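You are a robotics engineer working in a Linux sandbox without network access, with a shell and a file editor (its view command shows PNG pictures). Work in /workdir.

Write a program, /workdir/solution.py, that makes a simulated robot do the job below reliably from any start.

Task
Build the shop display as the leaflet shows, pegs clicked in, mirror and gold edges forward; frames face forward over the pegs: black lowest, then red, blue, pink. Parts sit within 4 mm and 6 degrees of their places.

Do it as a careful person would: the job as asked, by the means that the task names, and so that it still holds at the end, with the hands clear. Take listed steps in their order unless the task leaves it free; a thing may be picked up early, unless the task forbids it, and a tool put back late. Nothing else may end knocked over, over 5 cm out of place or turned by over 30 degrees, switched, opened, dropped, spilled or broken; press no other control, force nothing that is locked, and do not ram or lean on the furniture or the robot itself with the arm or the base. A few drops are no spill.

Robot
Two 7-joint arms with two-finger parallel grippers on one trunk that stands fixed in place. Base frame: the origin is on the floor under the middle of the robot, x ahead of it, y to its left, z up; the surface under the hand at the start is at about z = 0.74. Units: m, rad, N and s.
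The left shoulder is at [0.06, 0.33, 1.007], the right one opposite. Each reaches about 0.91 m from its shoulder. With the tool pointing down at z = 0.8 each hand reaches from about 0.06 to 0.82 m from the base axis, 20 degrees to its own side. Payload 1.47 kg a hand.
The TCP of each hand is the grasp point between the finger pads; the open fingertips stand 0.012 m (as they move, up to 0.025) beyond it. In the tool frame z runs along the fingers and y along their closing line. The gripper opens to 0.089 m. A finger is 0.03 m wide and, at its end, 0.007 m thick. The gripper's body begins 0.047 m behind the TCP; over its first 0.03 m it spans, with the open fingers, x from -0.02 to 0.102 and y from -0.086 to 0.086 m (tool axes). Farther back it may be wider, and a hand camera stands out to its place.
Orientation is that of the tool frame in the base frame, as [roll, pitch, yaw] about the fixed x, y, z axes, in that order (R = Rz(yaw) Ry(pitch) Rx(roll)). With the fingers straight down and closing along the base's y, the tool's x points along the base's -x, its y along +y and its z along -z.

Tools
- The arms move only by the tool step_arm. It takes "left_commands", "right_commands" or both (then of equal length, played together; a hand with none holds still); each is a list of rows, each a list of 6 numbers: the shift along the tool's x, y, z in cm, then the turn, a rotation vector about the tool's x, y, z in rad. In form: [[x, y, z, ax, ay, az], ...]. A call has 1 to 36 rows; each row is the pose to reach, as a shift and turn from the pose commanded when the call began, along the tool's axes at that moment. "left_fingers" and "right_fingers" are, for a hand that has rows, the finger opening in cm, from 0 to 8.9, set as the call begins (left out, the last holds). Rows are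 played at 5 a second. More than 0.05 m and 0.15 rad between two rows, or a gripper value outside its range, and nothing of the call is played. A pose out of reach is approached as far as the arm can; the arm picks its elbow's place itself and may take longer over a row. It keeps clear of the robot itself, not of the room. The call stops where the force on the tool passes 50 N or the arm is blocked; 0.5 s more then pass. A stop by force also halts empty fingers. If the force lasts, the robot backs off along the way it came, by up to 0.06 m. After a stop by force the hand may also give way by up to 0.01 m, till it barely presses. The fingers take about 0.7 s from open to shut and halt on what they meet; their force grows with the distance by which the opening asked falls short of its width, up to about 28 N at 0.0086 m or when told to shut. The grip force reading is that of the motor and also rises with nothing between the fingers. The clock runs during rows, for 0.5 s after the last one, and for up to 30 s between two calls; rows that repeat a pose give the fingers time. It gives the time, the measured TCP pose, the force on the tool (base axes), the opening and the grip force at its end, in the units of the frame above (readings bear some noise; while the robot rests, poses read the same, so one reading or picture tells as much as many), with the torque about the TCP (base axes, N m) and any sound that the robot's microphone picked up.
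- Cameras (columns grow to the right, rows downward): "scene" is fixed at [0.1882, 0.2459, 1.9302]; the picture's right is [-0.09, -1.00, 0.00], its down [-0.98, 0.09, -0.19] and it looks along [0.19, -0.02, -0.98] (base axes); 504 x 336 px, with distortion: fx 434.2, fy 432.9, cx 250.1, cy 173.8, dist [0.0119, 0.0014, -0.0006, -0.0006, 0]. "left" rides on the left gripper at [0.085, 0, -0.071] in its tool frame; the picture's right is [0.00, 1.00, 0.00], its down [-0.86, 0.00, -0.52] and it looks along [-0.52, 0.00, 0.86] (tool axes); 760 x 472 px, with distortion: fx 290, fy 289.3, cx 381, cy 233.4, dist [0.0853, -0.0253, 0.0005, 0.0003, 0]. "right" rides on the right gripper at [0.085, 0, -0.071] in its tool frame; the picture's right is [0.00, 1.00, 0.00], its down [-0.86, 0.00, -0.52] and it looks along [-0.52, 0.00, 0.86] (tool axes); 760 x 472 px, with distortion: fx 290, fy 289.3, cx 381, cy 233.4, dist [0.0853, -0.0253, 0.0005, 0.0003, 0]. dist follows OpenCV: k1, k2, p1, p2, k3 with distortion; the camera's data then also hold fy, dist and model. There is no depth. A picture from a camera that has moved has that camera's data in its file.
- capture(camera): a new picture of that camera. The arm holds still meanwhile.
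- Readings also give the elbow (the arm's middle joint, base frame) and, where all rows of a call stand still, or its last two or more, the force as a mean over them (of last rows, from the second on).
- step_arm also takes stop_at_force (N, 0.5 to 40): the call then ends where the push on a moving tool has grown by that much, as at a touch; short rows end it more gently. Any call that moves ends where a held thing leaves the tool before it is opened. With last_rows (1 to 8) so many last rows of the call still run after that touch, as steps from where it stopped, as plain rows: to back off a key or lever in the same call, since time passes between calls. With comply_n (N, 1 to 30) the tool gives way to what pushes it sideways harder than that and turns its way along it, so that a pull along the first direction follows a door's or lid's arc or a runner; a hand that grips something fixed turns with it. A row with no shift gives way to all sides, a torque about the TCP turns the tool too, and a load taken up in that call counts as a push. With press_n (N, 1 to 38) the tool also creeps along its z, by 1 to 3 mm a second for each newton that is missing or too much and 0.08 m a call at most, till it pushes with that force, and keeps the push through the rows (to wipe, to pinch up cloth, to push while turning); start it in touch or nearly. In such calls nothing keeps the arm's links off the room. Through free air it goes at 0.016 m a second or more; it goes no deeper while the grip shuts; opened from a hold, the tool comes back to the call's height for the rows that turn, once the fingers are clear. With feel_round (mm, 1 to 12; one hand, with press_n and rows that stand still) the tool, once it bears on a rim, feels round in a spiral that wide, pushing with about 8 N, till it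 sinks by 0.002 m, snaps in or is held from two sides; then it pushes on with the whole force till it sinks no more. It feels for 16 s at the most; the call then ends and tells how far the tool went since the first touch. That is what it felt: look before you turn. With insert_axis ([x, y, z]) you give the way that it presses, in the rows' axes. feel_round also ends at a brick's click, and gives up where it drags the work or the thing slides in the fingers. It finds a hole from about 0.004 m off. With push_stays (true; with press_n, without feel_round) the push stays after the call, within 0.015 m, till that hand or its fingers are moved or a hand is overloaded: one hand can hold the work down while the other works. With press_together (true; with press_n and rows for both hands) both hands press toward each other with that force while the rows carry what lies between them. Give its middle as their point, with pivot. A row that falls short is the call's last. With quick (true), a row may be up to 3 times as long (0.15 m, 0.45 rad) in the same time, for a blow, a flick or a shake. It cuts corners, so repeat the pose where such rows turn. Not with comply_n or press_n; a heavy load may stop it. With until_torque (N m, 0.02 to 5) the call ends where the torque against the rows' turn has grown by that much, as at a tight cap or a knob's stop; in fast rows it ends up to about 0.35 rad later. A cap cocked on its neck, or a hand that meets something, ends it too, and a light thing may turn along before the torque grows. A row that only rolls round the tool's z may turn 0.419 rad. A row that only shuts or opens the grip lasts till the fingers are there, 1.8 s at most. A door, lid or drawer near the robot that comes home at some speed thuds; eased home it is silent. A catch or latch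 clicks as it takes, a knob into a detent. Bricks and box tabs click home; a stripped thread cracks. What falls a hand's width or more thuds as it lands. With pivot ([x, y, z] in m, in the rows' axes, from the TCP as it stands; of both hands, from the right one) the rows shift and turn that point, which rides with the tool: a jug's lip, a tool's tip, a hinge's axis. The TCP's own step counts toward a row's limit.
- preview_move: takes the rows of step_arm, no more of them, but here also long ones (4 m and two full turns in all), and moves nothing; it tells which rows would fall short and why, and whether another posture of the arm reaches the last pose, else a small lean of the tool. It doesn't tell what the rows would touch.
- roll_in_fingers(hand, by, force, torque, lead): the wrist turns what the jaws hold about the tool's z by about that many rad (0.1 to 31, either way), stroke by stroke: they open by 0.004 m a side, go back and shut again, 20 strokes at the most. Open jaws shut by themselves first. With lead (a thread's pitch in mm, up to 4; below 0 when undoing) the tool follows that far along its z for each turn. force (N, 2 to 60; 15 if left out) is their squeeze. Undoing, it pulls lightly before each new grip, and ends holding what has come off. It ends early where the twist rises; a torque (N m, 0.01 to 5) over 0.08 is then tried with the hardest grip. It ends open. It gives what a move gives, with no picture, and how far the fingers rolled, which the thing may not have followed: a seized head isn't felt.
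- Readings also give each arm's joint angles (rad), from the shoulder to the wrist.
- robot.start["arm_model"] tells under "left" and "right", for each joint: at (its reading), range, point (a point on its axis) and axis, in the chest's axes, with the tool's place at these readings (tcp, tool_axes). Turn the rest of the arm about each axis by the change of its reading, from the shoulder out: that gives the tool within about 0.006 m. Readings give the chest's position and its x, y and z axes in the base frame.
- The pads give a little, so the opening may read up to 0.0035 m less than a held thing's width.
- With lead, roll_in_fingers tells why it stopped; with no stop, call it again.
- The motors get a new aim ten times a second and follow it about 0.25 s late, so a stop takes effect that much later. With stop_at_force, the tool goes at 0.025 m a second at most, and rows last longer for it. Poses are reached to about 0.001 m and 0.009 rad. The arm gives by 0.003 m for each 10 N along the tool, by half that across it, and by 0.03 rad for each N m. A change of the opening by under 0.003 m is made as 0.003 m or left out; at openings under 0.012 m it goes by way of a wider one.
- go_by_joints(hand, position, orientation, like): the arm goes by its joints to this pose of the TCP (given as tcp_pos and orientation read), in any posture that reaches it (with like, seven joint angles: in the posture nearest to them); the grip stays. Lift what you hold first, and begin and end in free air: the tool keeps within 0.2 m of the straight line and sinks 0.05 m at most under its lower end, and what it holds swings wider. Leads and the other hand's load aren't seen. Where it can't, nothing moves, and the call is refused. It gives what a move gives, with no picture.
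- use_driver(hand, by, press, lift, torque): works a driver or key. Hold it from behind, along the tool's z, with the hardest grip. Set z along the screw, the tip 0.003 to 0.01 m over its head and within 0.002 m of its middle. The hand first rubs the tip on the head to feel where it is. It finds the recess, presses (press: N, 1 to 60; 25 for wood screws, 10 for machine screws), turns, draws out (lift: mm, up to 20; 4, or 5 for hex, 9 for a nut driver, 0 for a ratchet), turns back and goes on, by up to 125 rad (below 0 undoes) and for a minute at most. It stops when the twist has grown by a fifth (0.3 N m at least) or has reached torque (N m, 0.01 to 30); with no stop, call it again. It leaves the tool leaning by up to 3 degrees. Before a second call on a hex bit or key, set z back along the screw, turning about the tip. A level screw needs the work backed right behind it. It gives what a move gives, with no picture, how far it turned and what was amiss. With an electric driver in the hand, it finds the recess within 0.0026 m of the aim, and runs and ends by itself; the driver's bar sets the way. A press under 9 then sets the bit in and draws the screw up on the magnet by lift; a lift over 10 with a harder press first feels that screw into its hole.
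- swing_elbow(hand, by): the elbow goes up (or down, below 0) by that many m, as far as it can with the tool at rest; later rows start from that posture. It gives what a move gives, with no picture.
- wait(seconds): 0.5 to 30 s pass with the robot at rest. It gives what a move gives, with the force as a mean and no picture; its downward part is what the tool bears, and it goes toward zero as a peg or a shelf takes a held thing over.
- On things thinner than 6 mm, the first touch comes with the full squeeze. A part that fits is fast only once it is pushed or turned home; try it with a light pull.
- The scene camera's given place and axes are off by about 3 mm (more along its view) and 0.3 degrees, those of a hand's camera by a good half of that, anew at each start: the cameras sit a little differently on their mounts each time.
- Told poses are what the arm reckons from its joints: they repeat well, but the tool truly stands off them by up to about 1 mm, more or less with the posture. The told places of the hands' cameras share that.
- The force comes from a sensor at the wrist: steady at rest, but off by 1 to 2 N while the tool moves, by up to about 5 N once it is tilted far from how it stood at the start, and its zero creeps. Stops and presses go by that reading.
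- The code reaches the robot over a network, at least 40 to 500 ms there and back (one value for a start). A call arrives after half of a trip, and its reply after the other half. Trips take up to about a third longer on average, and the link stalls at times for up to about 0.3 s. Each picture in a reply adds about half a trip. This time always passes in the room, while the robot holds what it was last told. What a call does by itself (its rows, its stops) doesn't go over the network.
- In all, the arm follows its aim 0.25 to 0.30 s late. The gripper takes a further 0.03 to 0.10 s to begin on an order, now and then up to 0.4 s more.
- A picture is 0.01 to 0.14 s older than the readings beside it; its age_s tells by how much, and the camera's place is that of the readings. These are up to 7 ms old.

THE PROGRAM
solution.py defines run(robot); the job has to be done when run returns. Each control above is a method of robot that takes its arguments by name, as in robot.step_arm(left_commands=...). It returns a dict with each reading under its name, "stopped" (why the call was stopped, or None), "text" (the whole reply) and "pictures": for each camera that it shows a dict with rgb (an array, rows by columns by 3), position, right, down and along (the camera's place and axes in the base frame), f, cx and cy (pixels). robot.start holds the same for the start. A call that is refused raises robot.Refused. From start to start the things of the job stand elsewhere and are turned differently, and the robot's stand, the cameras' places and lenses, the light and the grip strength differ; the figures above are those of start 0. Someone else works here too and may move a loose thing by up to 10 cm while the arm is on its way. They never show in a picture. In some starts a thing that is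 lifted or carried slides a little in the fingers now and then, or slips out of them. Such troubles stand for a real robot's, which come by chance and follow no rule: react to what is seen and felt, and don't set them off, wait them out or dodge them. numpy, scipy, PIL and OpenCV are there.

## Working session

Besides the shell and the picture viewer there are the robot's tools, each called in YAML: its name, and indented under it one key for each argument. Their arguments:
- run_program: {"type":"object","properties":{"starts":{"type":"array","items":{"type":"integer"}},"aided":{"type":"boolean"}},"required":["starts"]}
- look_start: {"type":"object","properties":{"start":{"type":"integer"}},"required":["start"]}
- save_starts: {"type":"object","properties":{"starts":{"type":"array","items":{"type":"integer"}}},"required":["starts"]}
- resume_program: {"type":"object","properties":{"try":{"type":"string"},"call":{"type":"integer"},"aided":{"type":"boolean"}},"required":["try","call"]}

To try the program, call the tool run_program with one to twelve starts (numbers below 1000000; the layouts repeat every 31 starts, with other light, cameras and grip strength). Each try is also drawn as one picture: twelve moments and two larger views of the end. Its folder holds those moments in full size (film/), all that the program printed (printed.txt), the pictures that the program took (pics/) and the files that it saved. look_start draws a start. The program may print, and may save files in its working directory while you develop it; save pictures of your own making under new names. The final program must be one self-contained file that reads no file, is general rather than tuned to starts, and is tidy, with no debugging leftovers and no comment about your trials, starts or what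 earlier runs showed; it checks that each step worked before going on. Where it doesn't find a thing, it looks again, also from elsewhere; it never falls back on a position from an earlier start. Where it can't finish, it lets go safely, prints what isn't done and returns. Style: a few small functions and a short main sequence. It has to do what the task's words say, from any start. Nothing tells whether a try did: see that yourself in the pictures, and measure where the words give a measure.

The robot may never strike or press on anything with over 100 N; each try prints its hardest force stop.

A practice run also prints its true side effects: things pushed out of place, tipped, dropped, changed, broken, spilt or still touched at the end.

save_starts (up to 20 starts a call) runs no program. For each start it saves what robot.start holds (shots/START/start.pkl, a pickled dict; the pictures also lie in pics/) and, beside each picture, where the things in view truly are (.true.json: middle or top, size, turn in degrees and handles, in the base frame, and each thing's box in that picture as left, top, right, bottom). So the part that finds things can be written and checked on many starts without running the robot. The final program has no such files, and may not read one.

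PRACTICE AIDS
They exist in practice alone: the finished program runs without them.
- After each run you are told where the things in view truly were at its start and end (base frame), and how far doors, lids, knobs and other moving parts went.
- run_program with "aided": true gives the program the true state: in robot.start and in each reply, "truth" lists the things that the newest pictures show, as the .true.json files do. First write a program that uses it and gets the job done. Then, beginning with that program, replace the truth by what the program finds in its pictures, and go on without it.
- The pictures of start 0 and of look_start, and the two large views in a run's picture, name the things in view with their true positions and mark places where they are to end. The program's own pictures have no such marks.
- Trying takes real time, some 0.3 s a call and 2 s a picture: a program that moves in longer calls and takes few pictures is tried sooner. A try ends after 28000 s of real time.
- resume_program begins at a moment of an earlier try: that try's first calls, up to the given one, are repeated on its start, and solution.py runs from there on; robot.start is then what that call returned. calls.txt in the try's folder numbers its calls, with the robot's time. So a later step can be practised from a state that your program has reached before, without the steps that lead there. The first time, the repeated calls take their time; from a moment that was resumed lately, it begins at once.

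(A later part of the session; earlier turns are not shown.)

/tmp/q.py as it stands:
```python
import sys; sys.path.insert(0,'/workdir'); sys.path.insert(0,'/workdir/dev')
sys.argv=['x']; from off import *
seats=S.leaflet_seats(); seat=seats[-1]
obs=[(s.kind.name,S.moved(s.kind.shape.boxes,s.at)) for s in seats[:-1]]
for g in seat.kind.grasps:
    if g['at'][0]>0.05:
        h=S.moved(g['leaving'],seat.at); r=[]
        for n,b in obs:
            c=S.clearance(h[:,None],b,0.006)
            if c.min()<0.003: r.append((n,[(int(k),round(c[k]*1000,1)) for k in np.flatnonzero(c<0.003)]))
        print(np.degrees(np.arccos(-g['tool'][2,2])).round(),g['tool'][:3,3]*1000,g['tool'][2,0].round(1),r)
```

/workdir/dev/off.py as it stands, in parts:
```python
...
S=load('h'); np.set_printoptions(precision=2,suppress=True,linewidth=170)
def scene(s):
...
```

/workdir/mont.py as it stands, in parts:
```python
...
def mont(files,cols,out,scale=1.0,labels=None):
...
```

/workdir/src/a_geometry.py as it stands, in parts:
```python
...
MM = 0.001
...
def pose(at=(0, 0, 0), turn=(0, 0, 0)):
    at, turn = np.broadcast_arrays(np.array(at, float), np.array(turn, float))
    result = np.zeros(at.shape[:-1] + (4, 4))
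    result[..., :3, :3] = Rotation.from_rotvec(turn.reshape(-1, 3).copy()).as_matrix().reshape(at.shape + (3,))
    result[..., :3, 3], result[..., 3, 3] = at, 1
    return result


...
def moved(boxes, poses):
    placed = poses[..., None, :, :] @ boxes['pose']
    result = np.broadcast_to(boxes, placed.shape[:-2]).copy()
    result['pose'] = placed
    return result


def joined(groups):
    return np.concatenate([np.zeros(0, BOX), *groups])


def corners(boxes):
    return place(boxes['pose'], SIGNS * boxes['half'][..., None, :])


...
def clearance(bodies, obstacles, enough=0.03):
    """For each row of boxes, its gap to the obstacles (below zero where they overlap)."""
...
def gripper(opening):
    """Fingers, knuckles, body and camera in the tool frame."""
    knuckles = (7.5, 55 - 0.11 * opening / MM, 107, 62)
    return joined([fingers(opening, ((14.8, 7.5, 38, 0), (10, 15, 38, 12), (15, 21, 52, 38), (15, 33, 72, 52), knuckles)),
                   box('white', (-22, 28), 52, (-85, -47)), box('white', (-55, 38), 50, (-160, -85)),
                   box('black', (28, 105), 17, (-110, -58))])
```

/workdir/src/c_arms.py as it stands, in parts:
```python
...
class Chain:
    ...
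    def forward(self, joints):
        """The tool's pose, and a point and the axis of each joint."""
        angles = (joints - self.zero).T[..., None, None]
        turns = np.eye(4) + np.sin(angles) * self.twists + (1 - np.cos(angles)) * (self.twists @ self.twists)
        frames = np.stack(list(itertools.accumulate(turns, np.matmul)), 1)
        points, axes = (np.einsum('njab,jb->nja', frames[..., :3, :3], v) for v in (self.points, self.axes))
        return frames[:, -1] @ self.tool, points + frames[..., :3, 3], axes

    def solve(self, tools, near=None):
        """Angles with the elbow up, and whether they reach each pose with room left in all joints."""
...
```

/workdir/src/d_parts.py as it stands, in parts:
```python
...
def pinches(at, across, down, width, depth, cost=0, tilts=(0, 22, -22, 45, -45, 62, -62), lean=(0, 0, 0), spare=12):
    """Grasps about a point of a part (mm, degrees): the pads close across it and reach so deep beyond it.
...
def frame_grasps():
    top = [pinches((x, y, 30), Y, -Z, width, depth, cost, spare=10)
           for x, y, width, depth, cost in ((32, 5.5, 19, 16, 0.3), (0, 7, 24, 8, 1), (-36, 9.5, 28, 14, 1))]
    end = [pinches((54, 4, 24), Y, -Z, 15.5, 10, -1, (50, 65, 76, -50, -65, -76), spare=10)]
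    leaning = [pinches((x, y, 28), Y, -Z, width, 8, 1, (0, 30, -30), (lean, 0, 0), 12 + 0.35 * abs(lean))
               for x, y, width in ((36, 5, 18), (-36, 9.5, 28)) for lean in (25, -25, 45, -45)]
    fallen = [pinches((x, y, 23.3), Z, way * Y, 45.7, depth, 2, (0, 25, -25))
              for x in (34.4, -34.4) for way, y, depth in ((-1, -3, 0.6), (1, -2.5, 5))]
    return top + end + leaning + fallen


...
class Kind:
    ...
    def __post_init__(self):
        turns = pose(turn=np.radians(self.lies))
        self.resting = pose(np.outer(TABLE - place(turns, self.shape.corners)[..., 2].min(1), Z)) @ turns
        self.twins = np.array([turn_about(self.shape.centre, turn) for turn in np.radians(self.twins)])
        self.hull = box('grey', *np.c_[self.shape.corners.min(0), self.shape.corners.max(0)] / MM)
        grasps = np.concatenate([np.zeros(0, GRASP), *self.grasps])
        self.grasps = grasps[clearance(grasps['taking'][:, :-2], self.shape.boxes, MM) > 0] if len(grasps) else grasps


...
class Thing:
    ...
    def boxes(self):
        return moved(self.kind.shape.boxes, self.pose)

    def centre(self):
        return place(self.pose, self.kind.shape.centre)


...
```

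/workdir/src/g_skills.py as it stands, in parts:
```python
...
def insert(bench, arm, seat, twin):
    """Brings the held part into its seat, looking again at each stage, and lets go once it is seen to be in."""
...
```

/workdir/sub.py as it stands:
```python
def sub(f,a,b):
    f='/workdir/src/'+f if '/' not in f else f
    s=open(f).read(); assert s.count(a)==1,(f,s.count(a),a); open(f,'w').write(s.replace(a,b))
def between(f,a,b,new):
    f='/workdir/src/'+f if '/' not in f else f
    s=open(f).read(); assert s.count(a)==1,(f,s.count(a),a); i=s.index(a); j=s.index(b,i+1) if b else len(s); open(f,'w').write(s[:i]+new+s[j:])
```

```bash
cd /workdir && for s in 4 18 19; do echo == $s; grep -E "^(GRASP|open|shut|up|let|end|grip)" runs/01[01]_start$s/log.txt | cut -d: -f2- | cut -c1-130 | head -24; done
```

```text
== 4
GRASP 0.04 0.001 1.1344640137963142 0.028 [0.446, -0.125, 0.763] -89.0
open [12.2 -0.6 62.9] [0.446, -0.125, 0.763] -89.0 0
grip right 0 0.0152 27.8 [-0.2  0.2  1.1] []
shut [13.2 -4.  63.6] [0.443, -0.125, 0.764] -90.0 1
up [12.6 -3.  64.2] [0.444, -0.124, 0.823] -90.0 1
grip right 0.027200000000000002 0.0268 0.0 [0.  0.  0.1] []
let [11.6 -3.  63.7] [0.444, -0.125, 0.763] -89.0 0
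end [-51.1  -2.6  92.8] [0.444, -0.125, 0.763] -89.0 0
GRASP 0.04 0.001 1.1344640137963142 0.028 [0.444, -0.125, 0.763] -89.0
open [12.6 -1.3 63.4] [0.444, -0.125, 0.763] -89.0 0
grip right 0 0.0152 28.0 [0.3 0.2 0.6] []
shut [13.1 -3.2 63.1] [0.442, -0.125, 0.764] -90.0 1
up [-61.  -24.1  70.5] [0.421, -0.15, 0.753] -105.0 72
grip right 0.012 0.0121 0.1 [0.1 0.2 0. ] []
let [ -8.3 -24.8  45.9] [0.421, -0.15, 0.753] -105.0 72
end [-71.1 -23.7  74.8] [0.421, -0.15, 0.753] -105.0 72
GRASP 0.04 0.001 1.1344640137963142 0.028 [0.421, -0.15, 0.753] -105.0
open [ 4.  -1.2 67.2] [0.421, -0.15, 0.754] -106.0 78
grip right 0 0.0064 27.6 [-0.1  0.   0.1] []
shut [ 3.2  3.  67.8] [0.425, -0.151, 0.753] -102.0 78
up [-30.9  -2.8  73. ] [0.416, -0.159, 0.779] -95.0 78
grip right 0.0184 0.018 0.1 [0.  0.  0.4] []
let [ 3.   4.1 68.4] [0.426, -0.151, 0.753] -104.0 77
end [-58.8   6.   99.8] [0.428, -0.149, 0.753] -105.0 73
== 18
grip left 0 0.0051 26.9 [-4.7  0.6 10. ] []
grip left 0.02 0.02 0.1 [0.  0.2 0.2] []
grip right 0 0.024 28.4 [-0.1  0.3  0.6] []
grip right 0.04 0.04 0.1 [-0.3  0.3  0. ] []
grip left 0 0.0049 27.1 [-2.9  0.4  4.3] []
grip left 0.02 0.02 0.1 [-1.4  0.3  0. ] []
grip right 0 0.024 28.3 [-0.2  0.2  1.1] []
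grip right 0.04 0.0397 0.0 [0.2 0.  0.2] []
grip left 0 0.0481 27.9 [-0.2  0.3  0.1] []
grip left 0.064 0.064 0.1 [-0.2  0.2  0.3] []
grip left 0 0.0051 26.5 [-0.8  0.7 10.7] []
grip left 0.02 0.02 0.0 [-0.5  0.2  0.1] []
grip right 0 0.024 28.1 [-0.3 -0.1  0.4] []
grip right 0.04 0.0397 0.0 [0.1 0.2 0.2] []
grip left 0 0.0051 26.8 [-1.1  0.3 10. ] []
grip left 0.02 0.02 0.1 [-0.5  0.   0.3] []
grip right 0 0.024 28.4 [0.3 0.2 0.7] []
grip right 0.04 0.04 0.2 [0.2 0.2 0.1] []
grip left 0 0.0481 28.1 [-0.6  0.   0.9] []
grip left 0.064 0.064 0.0 [-0.5  0.   0.3] []
grip left 0 0.0051 26.4 [-1.9  0.7  0.8] []
grip left 0.02 0.02 0.2 [-0.6 -0.1  0.3] []
grip right 0 0.024 27.9 [ 0.3 -0.2  0.9] []
grip right 0.04 0.0397 0.0 [-0.1  0.2  0.2] []
== 19
grip right 0 0.024 27.7 [0.1 0.1 0.1] []
grip right 0.04 0.0396 0.1 [0.3 0.2 0.1] []
grip left 0 0.0052 27.4 [-4.8  3.2 10.5] []
grip left 0.02 0.02 0.1 [ 0.  -0.2  0. ] []
grip right 0 0.024 28.1 [0.1 0.6 0.2] []
grip right 0.04 0.0396 0.0 [ 0.   0.3 -0.1] []
grip left 0 0.048 27.6 [-0.1  0.   0.1] []
grip left 0.064 0.064 0.0 [0.  0.  0.1] []
grip left 0 0.0052 26.8 [-4.6  1.7 12.3] []
grip left 0.02 0.02 0.0 [ 0.1 -0.3 -0.2] []
grip right 0 0.024 28.2 [0.2 0.3 0.1] []
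grip right 0.04 0.0396 0.1 [0.1 0.4 0.2] []
grip left 0 0.0052 27.3 [-2.   0.9  6.6] []
grip left 0.02 0.02 0.0 [0. 0. 0.] []
grip right 0 0.024 27.7 [0.1 0.4 0.4] []
grip right 0.04 0.0396 0.1 [0.  0.2 0.1] []
grip left 0 0.0476 27.9 [ 0.1 -0.4  0.1] []
grip left 0.064 0.064 0.0 [-0.1 -0.1 -0.1] []
grip left 0 0.0052 26.8 [-4.6  1.   8.6] []
grip left 0.02 0.02 0.0 [-0.2 -0.3 -0.2] []
grip right 0 0.024 27.7 [0.4 0.2 0.6] []
grip right 0.04 0.0396 0.0 [-0.1  0.2  0.5] []
grip left 0 0.0052 26.9 [-1.  -0.2  3.2] []
 1, the hardest at 50 N']
```

```bash
cd /workdir && python - <<'E'
from sub import *
sub('a_geometry.py',"(15, 21, 52, 38), (15, 33, 72, 52)","(15, 23, 54, 38), (15, 33, 72, 54)")
sub('d_parts.py',"""    end = [pinches((54, 4, 24), Y, -Z, 15.5, 10, -1, (50, 65, 76, -50, -65, -76), spare=10)]""",
"""    end = [pinches((x, 4, 24), Y, -Z, width, 10, cost, tilts, spare=11)
           for x, width, cost, tilts in ((54, 15.5, -1, (-35, -50, -65)), (64, 13.5, -0.5, (-62, -68, -75)))]""")
sub('d_parts.py',"clearance(grasps['taking'][:, :-2], self.shape.boxes, MM) > 0]","clearance(grasps['taking'][:, :-2], self.shape.boxes) > 2 * MM]")
E
OMP_NUM_THREADS=1 python /tmp/q.py | sed 's/np.float64//g';  (OMP_NUM_THREADS=1 python dev/off.py $(seq 0 2 30) > /tmp/s0.txt 2>&1 &  OMP_NUM_THREADS=1 python dev/off.py $(seq 1 2 30) > /tmp/s1.txt 2>&1; wait); sort -n /tmp/s0.txt /tmp/s1.txt
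```

```text
35.0 [59.4   4.   42.66] 0.6 [('mirror', [(7, (-7.1)), (9, (-18.0)), (10, (-14.7))]), ('header', [(10, (-8.2)), (11, (-0.8))])]
35.0 [59.4   4.   42.66] -0.6 [('mirror', [(6, (-7.1)), (8, (-18.0)), (10, (-14.7))]), ('header', [(10, (-2.2)), (11, (-8.1))])]
50.0 [61.35  4.   41.23] 0.8 [('mirror', [(7, (-7.0)), (9, (-7.5)), (10, (-13.5))])]
50.0 [61.35  4.   41.23] -0.8 [('mirror', [(6, (-7.0)), (8, (-7.5)), (10, (-9.6))])]
65.0 [61.46  4.   37.94] 0.9 [('mirror', [(7, (-7.0)), (9, (-0.3)), (10, (-0.4))])]
65.0 [61.46  4.   37.94] -0.9 [('mirror', [(6, (-7.0)), (8, (-0.3)), (10, (2.1))])]
62.0 [71.8   4.   38.72] 0.9 [('mirror', [(7, (-1.9))])]
62.0 [71.8   4.   38.72] -0.9 [('mirror', [(6, (-1.9))])]
68.0 [70.7   4.   37.07] 0.9 [('mirror', [(7, (-0.2))])]
68.0 [70.7   4.   37.07] -0.9 [('mirror', [(6, (-0.2))])]
75.0 [70.59  4.   34.82] 1.0 [('mirror', [(7, (2.8))])]
75.0 [70.59  4.   34.82] -1.0 [('mirror', [(6, (2.8))])]
  return f"{p.first.arm.side[0]}{'~' if abs(g['entry']-g['tool']).max()>1e-6 else ''}{np.degrees(np.arccos(-z)):.0f}"+('A' if p.spot is not None else 'H' if p.second else '')+f":{p.cost:.0f}"
  return f"{p.first.arm.side[0]}{'~' if abs(g['entry']-g['tool']).max()>1e-6 else ''}{np.degrees(np.arccos(-z)):.0f}"+('A' if p.spot is not None else 'H' if p.second else '')+f":{p.cost:.0f}"
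 0 SI l22:0 SI l22:0 SH l0:0 SH l0:0 SH l0:0 SH l0:0 PE l0H:10 PE l0H:9 PE r0H:10 PE r25A:15>r0H:9 MI l0:0 HE l0:0 NA r0:5 BL l35:1 RE r35:-1 BL r35:-1 PI r75:3 18s
/workdir/dev/off.py:22: RuntimeWarning: invalid value encountered in arccos
/workdir/dev/off.py:22: RuntimeWarning: invalid value encountered in arccos
 1 SI l22:0 SI l22:0 SH l0:0 SH l0:0 SH l0:0 SH l0:0 PE l0H:10 PE l0A:16>l0H:9 PE r0H:9 PE r0A:14>r0H:9 MI l0:1 HE l0:2 NA r0:5 BL r35:-1 RE r35:-1 BL r35:-1 PI r75:3 20s
 2 SI l22:0 SI l22:0 SH l0:0 SH l0:0 SH l0:0 SH l0:0 PE r0H:9 PE r0H:10 PE rnanH:9 PE BLOCK! MI l0:0 HE lnan:1 NA r0:5 BL r35:-1 RE r35:-1 BL r35:-1 PI r75:4 12s
 3 SI l22:0 SI l22:0 SH l0:0 SH l0:0 SH l22:0 SH SEAT! PE r0H:9 PE l0A:14>r0H:9 PE r0H:10 PE SEAT! MI SEAT! HE SEAT! NA r22:5 BL r35:-1 RE r35:-1 BL r~38A:13>r50:0 PI SEAT! 14s
 4 SI l45:2 SI l0:5 SH l0:0 SH l0:0 SH l0:0 SH l0:0 PE rnanH:9 PE r0H:9 PE r0H:11 PE r25A:16>r0H:9 MI l0:0 HE l0:1 NA l0:5 BL l35:-1 RE l35:-0 BL r22:2 PI r35A:7>l75:3 11s
 5 SI l22:0 SI l22:0 SH l0:0 SH l0:0 SH l0:0 SH l22:0 PE r0H:9 PE rnanH:9 PE r45A:17>r0H:9 PE BLOCK! MI l0:0 HE l~38:6 NA r0:5 BL l35:0 RE r35:-1 BL r35:-1 PI r75:3 10s
 6 SI l22:0 SI l22:0 SH l0:0 SH l0:0 SH l0:0 SH l0:0 PE r0H:9 PE lnanH:9 PE lnanH:9 PE ? MI l0:0 HE l0:1 NA r0:5 BL l35:-1 RE l35:-1 BL r35:-1 PI BLOCK! 11s
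 7 SI l22H:10 SI l22H:10 SH SEAT! SH l45:2 SH l22:0 SH l0:0 PE SEAT! PE SEAT! PE r~45A:21>r0H:11 PE r~60A:22>r0H:9 MI r22:0 HE r22:1 NA SEAT! BL SEAT! RE r45:5 BL r45:5 PI r35A:7>l75:3 16s
 8 SI l22:0 SI l22:0 SH l0:0 SH l0:0 SH l0:0 SH l0:2 PE l0H:9 PE rnanH:9 PE rnanA:14>r0H:9 PE rnanH:11 MI l45:3 HE r~25A:17>r62:4 NA r0:5 BL l35:-1 RE r35:-1 BL r35:-1 PI r75:3 18s
 9 SI l22:0 SI l22:0 SH l0:0 SH l0:0 SH l0:0 SH l0:0 PE l0H:9 PE l0H:9 PE r0H:10 PE l25A:15>r0H:9 MI l0:0 HE r45:2 NA r0:5 BL r35:-1 RE l35:-1 BL r35:-1 PI r75:3 18s
10 SI l22:0 SI l22:0 SH l0:0 SH l0:0 SH l0:0 SH l0:0 PE l0A:15>r0H:9 PE rnanH:9 PE l25A:16>r0H:9 PE BLOCK! MI l22:0 HE FAR! NA l0:5 BL r35:-1 RE r35:-1 BL r50:-0 PI r75:5 18s
11 SI l22:0 SI l22:0 SH l0:0 SH l0:0 SH l0:0 SH l0:0 PE l0H:9 PE r0H:9 PE r0H:9 PE BLOCK! MI l0:0 HE r45:5 NA r0:5 BL r35:-1 RE r35:-1 BL r35:-1 PI r75:3 15s
12 SI l22:0 SI l22:0 SH l0:0 SH l0:0 SH l0:0 SH l22:0 PE r0H:9 PE r0H:9 PE lnanA:15>r0H:9 PE r0A:14>r0H:9 MI SEAT! HE SEAT! NA l0:5 BL l35:-1 RE r35:-1 BL r50:0 PI r75:5 18s
13 SI l22:0 SI l22:0 SH l0:0 SH l0:0 SH l0:0 SH l22:0 PE r0H:11 PE r0H:9 PE rnanA:16>r0H:9 PE r45A:18>r0H:11 MI l62:6 HE SEAT! NA r0:5 BL r35:-1 RE r35:-1 BL r35:-1 PI r75:4 19s
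14 SI l22:0 SI l22:0 SH l0:0 SH l0:0 SH l0:0 SH l22:2 PE r0H:11 PE r0H:9 PE rnanH:10 PE r25A:17>r0H:9 MI SEAT! HE SEAT! NA l22:5 BL l~25:9 RE r35:-1 BL l45:3 PI SEAT! 16s
15 SI l22:0 SI l22:0 SH l0:0 SH l45:1 SH FAR! SH FAR! PE r0H:9 PE rnanH:9 PE l0:2 PE r0H:9 MI SEAT! HE SEAT! NA l22:5 BL l35:-0 RE r50:-0 BL l45:4 PI SEAT! 12s
16 SI l22:0 SI l22:0 SH l0:0 SH l0:0 SH l22:2 SH SEAT! PE rnanH:9 PE r0H:9 PE rnanA:15>r0H:10 PE SEAT! MI SEAT! HE SEAT! NA l22:5 BL l22:2 RE r35:-1 BL r~25A:14>r62:2 PI SEAT! 20s
17 SI l22:0 SI l22:0 SH l0:0 SH l0:0 SH l0:0 SH l0:0 PE l0H:9 PE l0H:9 PE lnanH:9 PE r0H:9 MI l0:0 HE l0:2 NA r0:5 BL rnan:2 RE r35:-1 BL r35:-1 PI r75:3 15s
18 SI l22:0 SI l22:0 SH l0:0 SH l0:0 SH l0:0 SH l22:0 PE r0H:9 PE r0H:10 PE r0H:9 PE FAR! MI l0:0 HE l22:1 NA l0:5 BL r35:-1 RE r35:-1 BL r35:-1 PI r75:4 12s
19 SI l45:4 SI l22:1 SH l0:0 SH l0:0 SH l0:0 SH l0:0 PE rnanH:9 PE r0A:14>r0H:9 PE r25A:15>r0H:9 PE r45A:16>r0H:9 MI l0:0 HE l0:0 NA l22:5 BL l22:2 RE l22:2 BL r0:2 PI r35A:7>l75:3 25s
20 SI l22:0 SI l22:0 SH l0:0 SH l0:0 SH l22:0 SH l~24:4 PE r0H:11 PE l0A:15>r0H:9 PE r0H:11 PE l~45A:22>r0H:9 MI SEAT! HE SEAT! NA l0:5 BL r35:-1 RE r35:-1 BL r50:-0 PI r75:4 22s
21 SI l22:0 SI l22:0 SH l0:0 SH l0:0 SH l0:0 SH l0:0 PE l0H:9 PE r0H:9 PE lnanA:14>l0H:9 PE r0H:10 MI l0:0 HE l0:1 NA r0:5 BL r35:-1 RE r35:-1 BL r35:-1 PI r75:3 19s
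22 SI l45:3 SI l0:1 SH l0:0 SH l0:0 SH l0:0 SH l0:0 PE l25A:15>l0H:9 PE lnanH:11 PE ? PE ? MI l0:0 HE rnan:0 NA r0:5 BL r0:2 RE l0:2 BL rnan:2 PI r35A:7>l75:3 17s
23 SI l22:3 SI l22:1 SH l0:0 SH l0:0 SH l0:0 SH l0:0 PE r0H:10 PE r0H:11 PE r0A:14>r0H:9 PE r25A:15>r0H:9 MI l22:0 HE l0:1 NA l0:5 BL r45:4 RE l0:2 BL l22:2 PI r35A:7>l75:3 24s
24 SI l22:0 SI l22:0 SH l0:0 SH l0:0 SH l0:0 SH BLOCK! PE rnanA:15>r0H:9 PE rnanH:9 PE lnanA:15>r0H:9 PE l25A:15>r0H:9 MI l0:0 HE l0:0 NA r0:5 BL l35:-1 RE l35:-1 BL r35:-1 PI r75:4 23s
25 SI l22:0 SI l22:0 SH l0:0 SH l0:0 SH l0:0 SH l0:0 PE r0H:10 PE rnanH:10 PE rnanH:9 PE r0H:9 MI l0:0 HE l~45:8 NA l0:5 BL l22:3 RE r35:-1 BL r35:-1 PI r75:4 16s
26 SI l22:0 SI l22:0 SH l0:0 SH l0:0 SH l0:0 SH l22:0 PE rnanH:9 PE lnanA:15>r0H:9 PE r0H:9 PE rnanH:9 MI l0:0 HE lnan:0 NA l0:5 BL l~52:12 RE r35:-1 BL r35:-1 PI r75:3 18s
27 SI l22:0 SI l22:0 SH l0:0 SH l0:0 SH l0:0 SH l0:0 PE l0H:9 PE lnanH:9 PE r0H:9 PE rnanH:9 MI l0:0 HE r45:3 NA r0:5 BL l35:-1 RE r35:-1 BL r35:-1 PI r75:3 15s
28 SI l22:0 SI l22:0 SH l0:0 SH l0:0 SH l0:0 SH l0:0 PE l0H:9 PE l0H:9 PE r0H:9 PE ? MI l0:1 HE r~38:6 NA r0:5 BL r~38:10 RE r35:-1 BL r35:-1 PI r75:3 17s
29 SI l22:0 SI l22:0 SH l0:0 SH l0:0 SH l0:0 SH l0:0 PE r0H:9 PE r0H:11 PE r25A:15>r0H:9 PE ? MI l0:0 HE l0:1 NA l0:5 BL l0:2 RE l0:3 BL r22:2 PI r35A:7>l75:3 22s
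30 SI l22:0 SI l22:0 SH l0:0 SH l0:0 SH l0:0 SH l0:0 PE l0H:9 PE r0H:9 PE rnanH:9 PE BLOCK! MI l0:0 HE l0:0 NA r0:5 BL l35:-1 RE r35:-1 BL r35:-1 PI r75:3 14s
```

```bash
cd /workdir && sed -i 's/np.arccos(-z)/np.arccos(np.clip(-z,-1,1))/' dev/off.py && cat > dev/topview.py <<'E'
import numpy as np, cv2
COL=dict(wood=(90,160,210),navy=(110,50,30),white=(235,235,235),gold=(0,200,255),grey=(150,150,150),teal=(170,170,0),red=(30,30,220),black=(0,0,0),blue=(255,80,0),pink=(200,160,255),purple=(160,40,130),card=(60,130,190),shade=(40,40,40),glass=(90,90,90),table=(0,0,0))
def top(S,B,label='',extra=None,k=520):
    im=np.full((int(0.85*k),int(1.25*k),3),60,np.uint8)
    px=lambda p:np.rint(np.c_[(0.8-p[:,1])*k,(1.02-p[:,0])*k]).astype(np.int32)
    cv2.fillConvexPoly(im,px(B.outline),(120,160,90))
    for y,in ((0.33,),(-0.33,)): cv2.circle(im,tuple(map(int,px(np.array([[0.06,y]]))[0])),int(0.72*k),(100,130,80),1)
    bx=B.boxes() if extra is None else S.joined([B.boxes(),extra])
    C=S.corners(bx)
    for i in np.argsort(C[...,2].max(1)): cv2.fillConvexPoly(im,cv2.convexHull(px(C[i])),COL[str(bx['paint'][i])])
    cv2.putText(im,str(label),(4,20),0,0.7,(0,255,255),2)
    return im
E
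cat > /tmp/m.py <<'E'
import sys; sys.path.insert(0,'/workdir'); sys.path.insert(0,'/workdir/dev')
L=list(map(int,sys.argv[1:])); sys.argv=['x']; from off import *; from topview import top; from mont import mont
mont([top(S,scene(s),s) for s in L],3,'view/a.png')
E
OMP_NUM_THREADS=1 python /tmp/m.py 2 5 10 11 30 18 15 3 7 12 16 20
```

```text
(no output)
```

View /workdir/view/a.png

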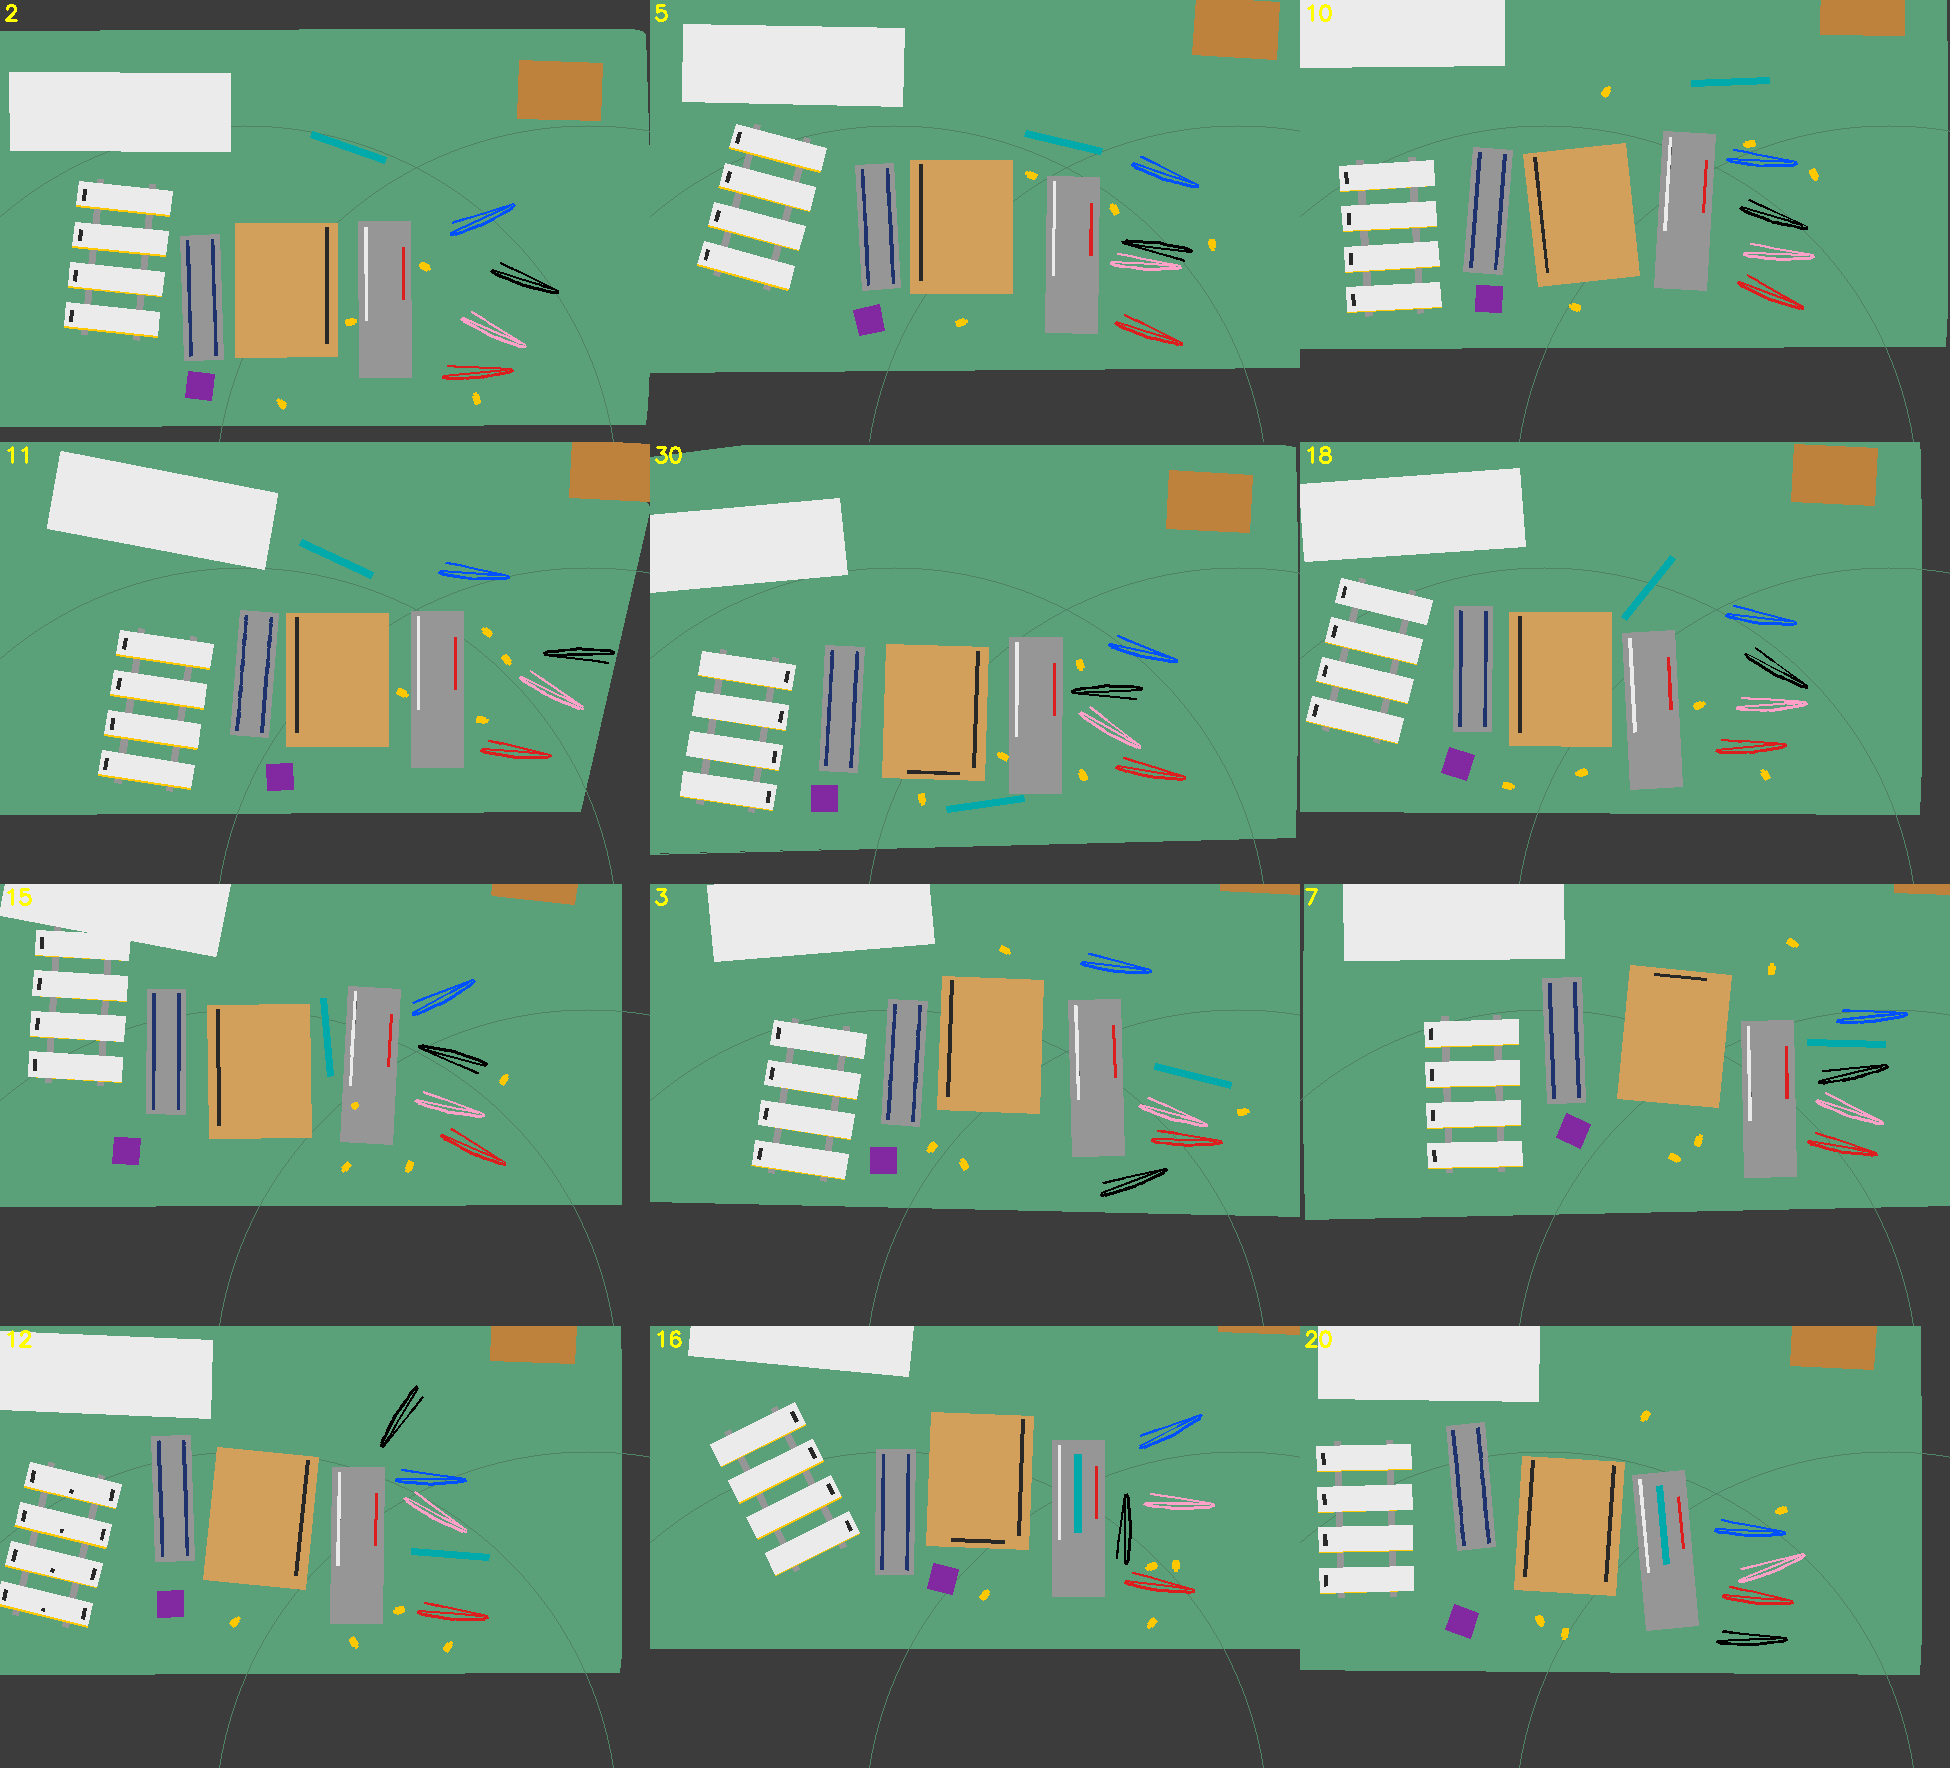

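```bash
cd /workdir && cat > /tmp/q.py <<'E'
import sys; sys.path.insert(0,'/workdir'); sys.path.insert(0,'/workdir/dev')
sys.argv=['x']; from off import *
B=scene(10); t=[t for t in B.things if t.kind.name=='header'][0]; print(t.pose)
G=t.kind.grasps; tools=t.pose@G['entry']; k=np.flatnonzero((tools[:,0,2]>0.5)&(tools[:,2,2]<-0.2))
a=B.arms[1]; q,ok=a.chain.solve(tools[k]); now=a.chain.forward(q)[0]
for i,kk in enumerate(k): print(tools[kk,:3,2],tools[kk,2,0].round(1),G['at'][kk],q[i],ok[i],(np.linalg.norm(now[i,:3,3]-tools[kk,:3,3])*1000).round(1),(S.corners(S.moved(G['taking'][kk],t.pose))[...,2].min()*1000).round())
print(a.chain.low,a.chain.high)
B=scene(18)
for t in B.things:
    if t.kind.name=='peg': print(t.pose[2],t.centre())
E
OMP_NUM_THREADS=1 python /tmp/q.py | head -50
```

```text
[[-0.04 -1.   -0.    0.86]
 [ 1.   -0.04  0.   -0.03]
 [-0.   -0.    1.    0.74]
 [ 0.    0.    0.    1.  ]]
[ 0.71  0.03 -0.7 ] 0.0 [0.   0.   0.03] [ 0.59  1.37 -0.45  0.82  0.06  0.28  2.13] True 0.1 740.0
[ 0.71  0.03 -0.7 ] -0.0 [0.   0.   0.03] [ 0.59  1.37 -0.45  0.82  0.06  0.28 -1.01] True 0.1 740.0
[ 0.59  0.52 -0.61] -0.4 [0.   0.   0.03] [ 0.4   1.29 -0.1   0.85  1.29  0.35  0.61] True 0.0 740.0
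[ 0.59  0.52 -0.61] 0.4 [0.   0.   0.03] [ 0.4   1.29 -0.1   0.85  1.29  0.35 -2.53] True 0.1 740.0
[ 0.64 -0.48 -0.61] 0.4 [0.   0.   0.03] [ 0.53  1.73 -0.78  0.5  -0.13  1.16  2.6 ] False 295.6 740.0
[ 0.64 -0.48 -0.61] -0.4 [0.   0.   0.03] [ 0.53  1.73 -0.78  0.5  -0.13  1.16 -0.54] False 295.6 740.0
[ 0.71  0.03 -0.7 ] 0.0 [0.04 0.   0.03] [ 0.56  1.55 -0.48  0.5   0.03  0.49  2.23] False 39.0 740.0
[ 0.71  0.03 -0.7 ] -0.0 [0.04 0.   0.03] [ 0.56  1.55 -0.48  0.5   0.03  0.49 -0.92] False 39.0 740.0
[ 0.59  0.52 -0.61] -0.4 [0.04 0.   0.03] [ 0.45  1.4  -0.11  0.69  1.13  0.33  0.83] True 0.1 740.0
[ 0.59  0.52 -0.61] 0.4 [0.04 0.   0.03] [ 0.45  1.4  -0.11  0.69  1.13  0.33 -2.31] True 0.1 740.0
[ 0.64 -0.48 -0.61] 0.4 [0.04 0.   0.03] [ 0.58  1.74 -0.83  0.5  -0.11  1.34  2.59] False 345.0 740.0
[ 0.64 -0.48 -0.61] -0.4 [0.04 0.   0.03] [ 0.58  1.74 -0.83  0.5  -0.11  1.34 -0.55] False 345.0 740.0
[ 0.71  0.03 -0.7 ] 0.0 [-0.04  0.    0.03] [ 0.56  1.28 -0.42  1.    0.13  0.17  2.  ] True 0.1 740.0
[ 0.71  0.03 -0.7 ] -0.0 [-0.04  0.    0.03] [ 0.56  1.28 -0.42  1.    0.13  0.17 -1.14] True 0.1 740.0
[ 0.59  0.52 -0.61] -0.4 [-0.04  0.    0.03] [ 0.34  1.22 -0.1   0.95  1.39  0.39  0.47] True 0.0 740.0
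[ 0.59  0.52 -0.61] 0.4 [-0.04  0.    0.03] [ 0.34  1.22 -0.1   0.95  1.39  0.39 -2.67] True 0.1 740.0
[ 0.64 -0.48 -0.61] 0.4 [-0.04  0.    0.03] [ 0.58  1.62 -0.75  0.5  -0.17  1.    2.57] False 133.9 740.0
[ 0.64 -0.48 -0.61] -0.4 [-0.04  0.    0.03] [ 0.58  1.62 -0.75  0.5  -0.17  1.   -0.57] False 133.9 740.0
[-2.9  -1.87 -2.9   0.5  -2.9  -1.51 -2.9 ] [2.9  1.91 2.9  3.01 2.9  2.96 2.9 ]
[-0.    1.   -0.    0.75] [0.51 0.03 0.75]
[ 0.    1.   -0.    0.75] [0.38 0.26 0.75]
[0.   1.   0.   0.75] [ 0.38 -0.09  0.75]
[-0.    1.    0.    0.74] [0.36 0.4  0.74]
```

```bash
cd /workdir && cat > /tmp/q.py <<'E'
import sys; sys.path.insert(0,'/workdir'); sys.path.insert(0,'/workdir/dev')
sys.argv=['x']; from off import *
B=scene(10); t=[t for t in B.things if t.kind.name=='header'][0]
G=t.kind.grasps; tools=t.pose@G['entry']; k=np.flatnonzero((tools[:,0,2]>0.5)&(tools[:,2,2]<-0.2))
kk=k[0]; print((S.corners(S.moved(G['taking'][kk],t.pose))[...,2].min(1)*1000).round(1), G['opening'][kk], t.pose[2,3])
E
OMP_NUM_THREADS=1 python /tmp/q.py | head -50
```

```text
[775.  740.  783.4 743.1 801.7 755.7 810.2 757.1 815.8 750.3 769.8 797.9 802.5 763.6 749.7] 0.04175 0.7369540493438468
```

```bash
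cd /workdir && sed -n 100,150p dev/t6.py | cut -c1-260; for s in 0 5 28; do echo == $s; sed -n '/^down/,$p' runs/010_start$s/log.txt | grep -v "^look" | cut -c1-260 | head -14; done
```

```text
        for f in (15, 25, 38): feel(L, h, press_n=f); feel(L, h, press_n=f); look(L, 'peg')
    elif how == 1:
        feel(L, h, press_n=38, feel_round=2); look(L, 'peg')
    else:
        for k in range(7): mv(L, L.ap - UP * 0.002, R, 'push', step=0.001)
        look(L, 'peg'); mv(L, L.p.copy(), R)
    mv(L, L.p + UP * 0.002, R, 'pull', step=0.001); look(L, 'peg')
    grip(L, 0.025); mv(L, h + UP * 0.05, R); grip(L, 0); look(L, 'peg')
    for k in range(8): mv(L, h + UP * (0.040 - 0.002 * k), R, 'press', step=0.002)
    mv(L, h + UP * 0.07, R); look(L, 'peg')
    jump(L, *cam_pose(h, 0.17, 1.0, 0.5)); look(L, 'peg')
def insert(A, p, R, name, h, opening, mode, side=None):
    s = np.zeros(3) if side is None else side
    over(A, p, R); mv(A, p + UP * (h + 0.07) + s, R); look(A, name); mv(A, p + UP * h + s, R, step=0.02)
    if side is not None: mv(A, p + UP * h, R, 'slide', step=0.002)
    settle(A, p + UP * h, R); look(A, name)
    if mode == 0: mv(A, p - UP * 0.004, R, 'insert', step=0.002, stop_at_force=20)
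    elif mode == 1: mv(A, p - UP * 0.003, R, 'comply', step=0.002, comply_n=2)
    else: mv(A, p - UP * 0.004, R, 'insert', step=0.002, stop_at_force=5)
    look(A, name)
    if A.p[2] > p[2] + 0.002:
        feel(A, p, press_n=12, feel_round=3); look(A, name)
    grip(A, opening); mv(A, A.p + UP * 0.08, R); r = look(A, name); mv(A, p * [1, 1, 0] + UP * 1.06, R)
    return r
def build(b, mode, leaflet=False):
    L = b.left
    def where():
        mv(L, [0.5, 0.25, 1.08], rz(0.2) @ DOWN); return axes([t for t in look(L, 'plinth')['truth'] if 'plinth' in t['name']][0])
    c0, ay, ax = axes(find(b, 'plinth')[0])
    for t, s in zip(sorted(find(b, 'side'), key=lambda t: t['centre'][1]), (1, -1)):
        c, a, n = axes(t); R = tool(-UP, n, -a)
        p = pick(L, c + a * 0.018 + UP * 0.0, R, 0.005, 0.02, 'side'); mv(L, [*p[:2], 1.04], R)
        insert(L, c0 + ax * 0.028 + ay * s * 0.078 + UP * (p[2] - 0.75 + 0.004), tool(-UP, ay, -ax), 'side', 0.016, 0.02, mode); c0, ay, ax = where()
    if leaflet:
        m, n = np.array([0.713, 0.323, 0.776]), np.array([0.873, 0.105, -0.476]); R = tool(n, np.cross(UP, n), -UP); up = -R[:, 0]
        mv(L, [0.55, 0.32, 1.05], R, fingers=0.089)
        for d, k in ((0.05, 0.07), (0.028, 0.075), (0.028, 0.062)): mv(L, m - n * d + up * k, R, step=0.02); look(L)
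        mv(L, [0.55, 0.32, 1.05], R)
        return
    for k, t in enumerate(sorted(find(b, 'shelf'), key=lambda t: t['centre'][0])):
        c, a, n = axes(t); R = tool(-UP, n, a)
        p = pick(L, c - UP * 0.008, R, 0.048, 0.064, 'shelf', 0.03); mv(L, [*p[:2], 1.04], R)
        insert(L, c0 + ax * (-0.076 + 0.05 * k) + UP * (p[2] - 0.75 - 0.7545 + 0.7845 + 0.028 * k), tool(-UP, ax, ay), 'shelf', 0.008, 0.058, mode, -ax * 0.005)
    c0, ay, ax = where()
    c, a, n = axes(find(b, 'mirror')[0]); R = tool(-UP, n, a)
    p = pick(L, c + UP * 0.03, R, 0.004, 0.02, 'mirror'); mv(L, [*p[:2], 1.08], R)
    r = insert(L, c0 + ax * 0.11 + UP * (p[2] - 0.75 + 0.130), tool(-UP, ax, ay), 'mirror', 0.028, 0.02, mode)
    m = axes([t for t in r['truth'] if 'mirror' in t['name']][0])[0]
    h, a, n = axes(find(b, 'header')[0]); R = tool(-UP, n, a); z0 = h[2] - 0.02; h[2] -= 0.002
    p = pick(L, h, R, 0.012, 0.024, 'header'); mv(L, [*p[:2], 1.08], R)
    insert(L, np.array([m[0], m[1], p[2] - z0 + m[2] + 0.044]), tool(-UP, ax, ay), 'header', 0.016, 0.024, mode)
== 0
down left t=51.6 err [1.1 0.6 8.8] rot [-1. -1.  3.] F [0.2 0.2 0.4] w 0.0127 ['stopped in row 9 (left hand): the force on the tool changed by as much as was asked; the c']
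feel {'press_n': 15} 1.7 [ 1.9  1.3 32.8] [-2.9 -3.  15.1] []
feel {'press_n': 15} 1.7 [ 2.2  1.6 32.8] [-2.5 -2.5 14.9] []
feel {'press_n': 25} 1.7 [ 2.1  2.3 27.5] [-2.8 -1.4 18.8] ['heard: snap']
feel {'press_n': 25} 1.6 [ 2.5  2.3 25.1] [-5.1 -3.3 27. ] []
feel {'press_n': 38} 1.7 [ 2.7  2.4 25.1] [-8.5 -6.6 38.6] []
feel {'press_n': 38} 1.7 [ 2.7  2.5 25.1] [-8.5 -6.8 38.7] []
pull left t=63.0 err [ 0.2  0.  -2. ] rot [ 3. -1.  1.] F [-7.2 -4.9 34. ] w 0.0127 []
grip left 0.025 0.0247 0.1 [ 0.   0.1 -0.3] []
 left t=66.2 err [ -3.1  -2.1 -17.9] rot [ 2.  6. -7.] F [-0.1  0.3 -0.3] w 0.0247 []
grip left 0 0.0127 27.3 [ 0.1  0.  -0.1] []
press left t=69.6 err [-0.9 -0.6 -9.6] rot [-1. -1. -4.] F [-4.3 -3.7 18.2] w 0.0127 []
press left t=70.6 err [-0.8 -0.5 -7.9] rot [ 1. -4. -4.] F [-3.4 -2.8 19.9] w 0.0127 []
press left t=71.7 err [-0.7 -0.1 -7.6] rot [ 1. -4. -4.] F [-3.  -2.5 20.2] w 0.0127 []
== 5
down left t=62.8 err [-0.4  0.1  0.1] rot [0. 1. 3.] F [-0.2  0.   0.3] w 0.0 []
feel {'press_n': 38, 'feel_round': 2} 17.5 [-1.8  0.9 24.1] [ 0.9 -1.3  7. ] ['the left tool went since the first touch: [-0.0023, 0.0002, 0.0]']
pull left t=81.8 err [-0.3  0.2 -2.1] rot [0. 1. 1.] F [ 1.2 -0.7  5.4] w 0.0 []
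grip left 0.025 0.0248 0.0 [0.5 0.  2.4] []
 left t=85.1 err [-3.   0.8 -5.9] rot [-1.  4.  1.] F [-0.1  0.1  0.1] w 0.0248 []
grip left 0 0.0 22.4 [ 0.  -0.1  0.2] []
press left t=88.7 err [-2.6  0.8 -5.7] rot [-1.  4.  1.] F [0.2 0.1 0.7] w 0.0 []
press left t=89.8 err [-2.4  1.2 -6. ] rot [-1.  4.  1.] F [0.2 0.1 0.7] w 0.0 []
press left t=90.9 err [-2.2  1.2 -5.7] rot [-1.  4.  1.] F [0.1 0.2 0.7] w 0.0 []
press left t=92.1 err [-2.8  0.7 -6.1] rot [-1.  4.  1.] F [-0.1  0.1  0.5] w 0.0 []
press left t=93.2 err [-2.8  0.8 -6. ] rot [-1.  4.  1.] F [0.1 0.3 0.4] w 0.0 []
press left t=94.3 err [-2.8  0.7 -5.8] rot [-1.  4.  1.] F [-0.3  0.   1.8] w 0.0 []
press left t=95.4 err [-2.5  0.8 -3.9] rot [-1.  2.  1.] F [-0.8 -0.3  3.9] w 0.0 []
press left t=96.5 err [-1.9  1.2 -2.2] rot [-0. -1.  1.] F [-1.  -0.4  6.7] w 0.0 []
== 28
down left t=52.3 err [0.9 1.1 8. ] rot [-1. -1.  1.] F [0.1 0.1 0.3] w 0.0127 ['stopped in row 9 (left hand): the force on the tool changed by as much as was asked; the c']
push left t=53.8 err [-0.2 -0.4  1.9] rot [-1. -3.  3.] F [-0.6 -0.3  4.9] w 0.0127 []
push left t=55.0 err [ 0.1 -0.3  3.8] rot [-1. -3.  3.] F [-1.7 -0.6  9.6] w 0.0127 []
push left t=56.3 err [ 0.3 -0.1  5.7] rot [-2. -5.  3.] F [-3.4 -1.6 14.4] w 0.0127 []
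push left t=57.5 err [0.5 0.2 7.5] rot [-1. -7.  3.] F [-2.8 -2.1 17.9] w 0.0127 []
push left t=58.8 err [0.8 0.3 8.2] rot [-1. -7.  5.] F [-3.5 -2.  19. ] w 0.0127 []
push left t=60.1 err [0.8 0.2 9. ] rot [ 0. -7.  5.] F [-5.  -2.1 21. ] w 0.0127 ['heard: snap']
push left t=61.3 err [1.3 0.9 8.5] rot [ 1. -6.  5.] F [-3.9 -1.1 19.1] w 0.0127 []
 left t=62.4 err [-0.8 -1.3  0. ] rot [-1. -1.  3.] F [ 0.  -0.1  1. ] w 0.0127 []
pull left t=63.7 err [-1.  -0.7 -0.2] rot [-2. -1.  1.] F [ 0.   0.2 -0.5] w 0.0127 []
grip left 0.025 0.0247 0.1 [0.1 0.2 0.2] []
 left t=66.2 err [-1.6 -1.1 -1.3] rot [-2. -1.  1.] F [0. 0. 0.] w 0.0247 []
grip left 0 0.0 22.5 [0.  0.2 0.1] []
press left t=69.7 err [-0.9 -1.2  0.9] rot [-1. -1.  3.] F [-0.6 -0.5  2.9] w 0.0 []
```

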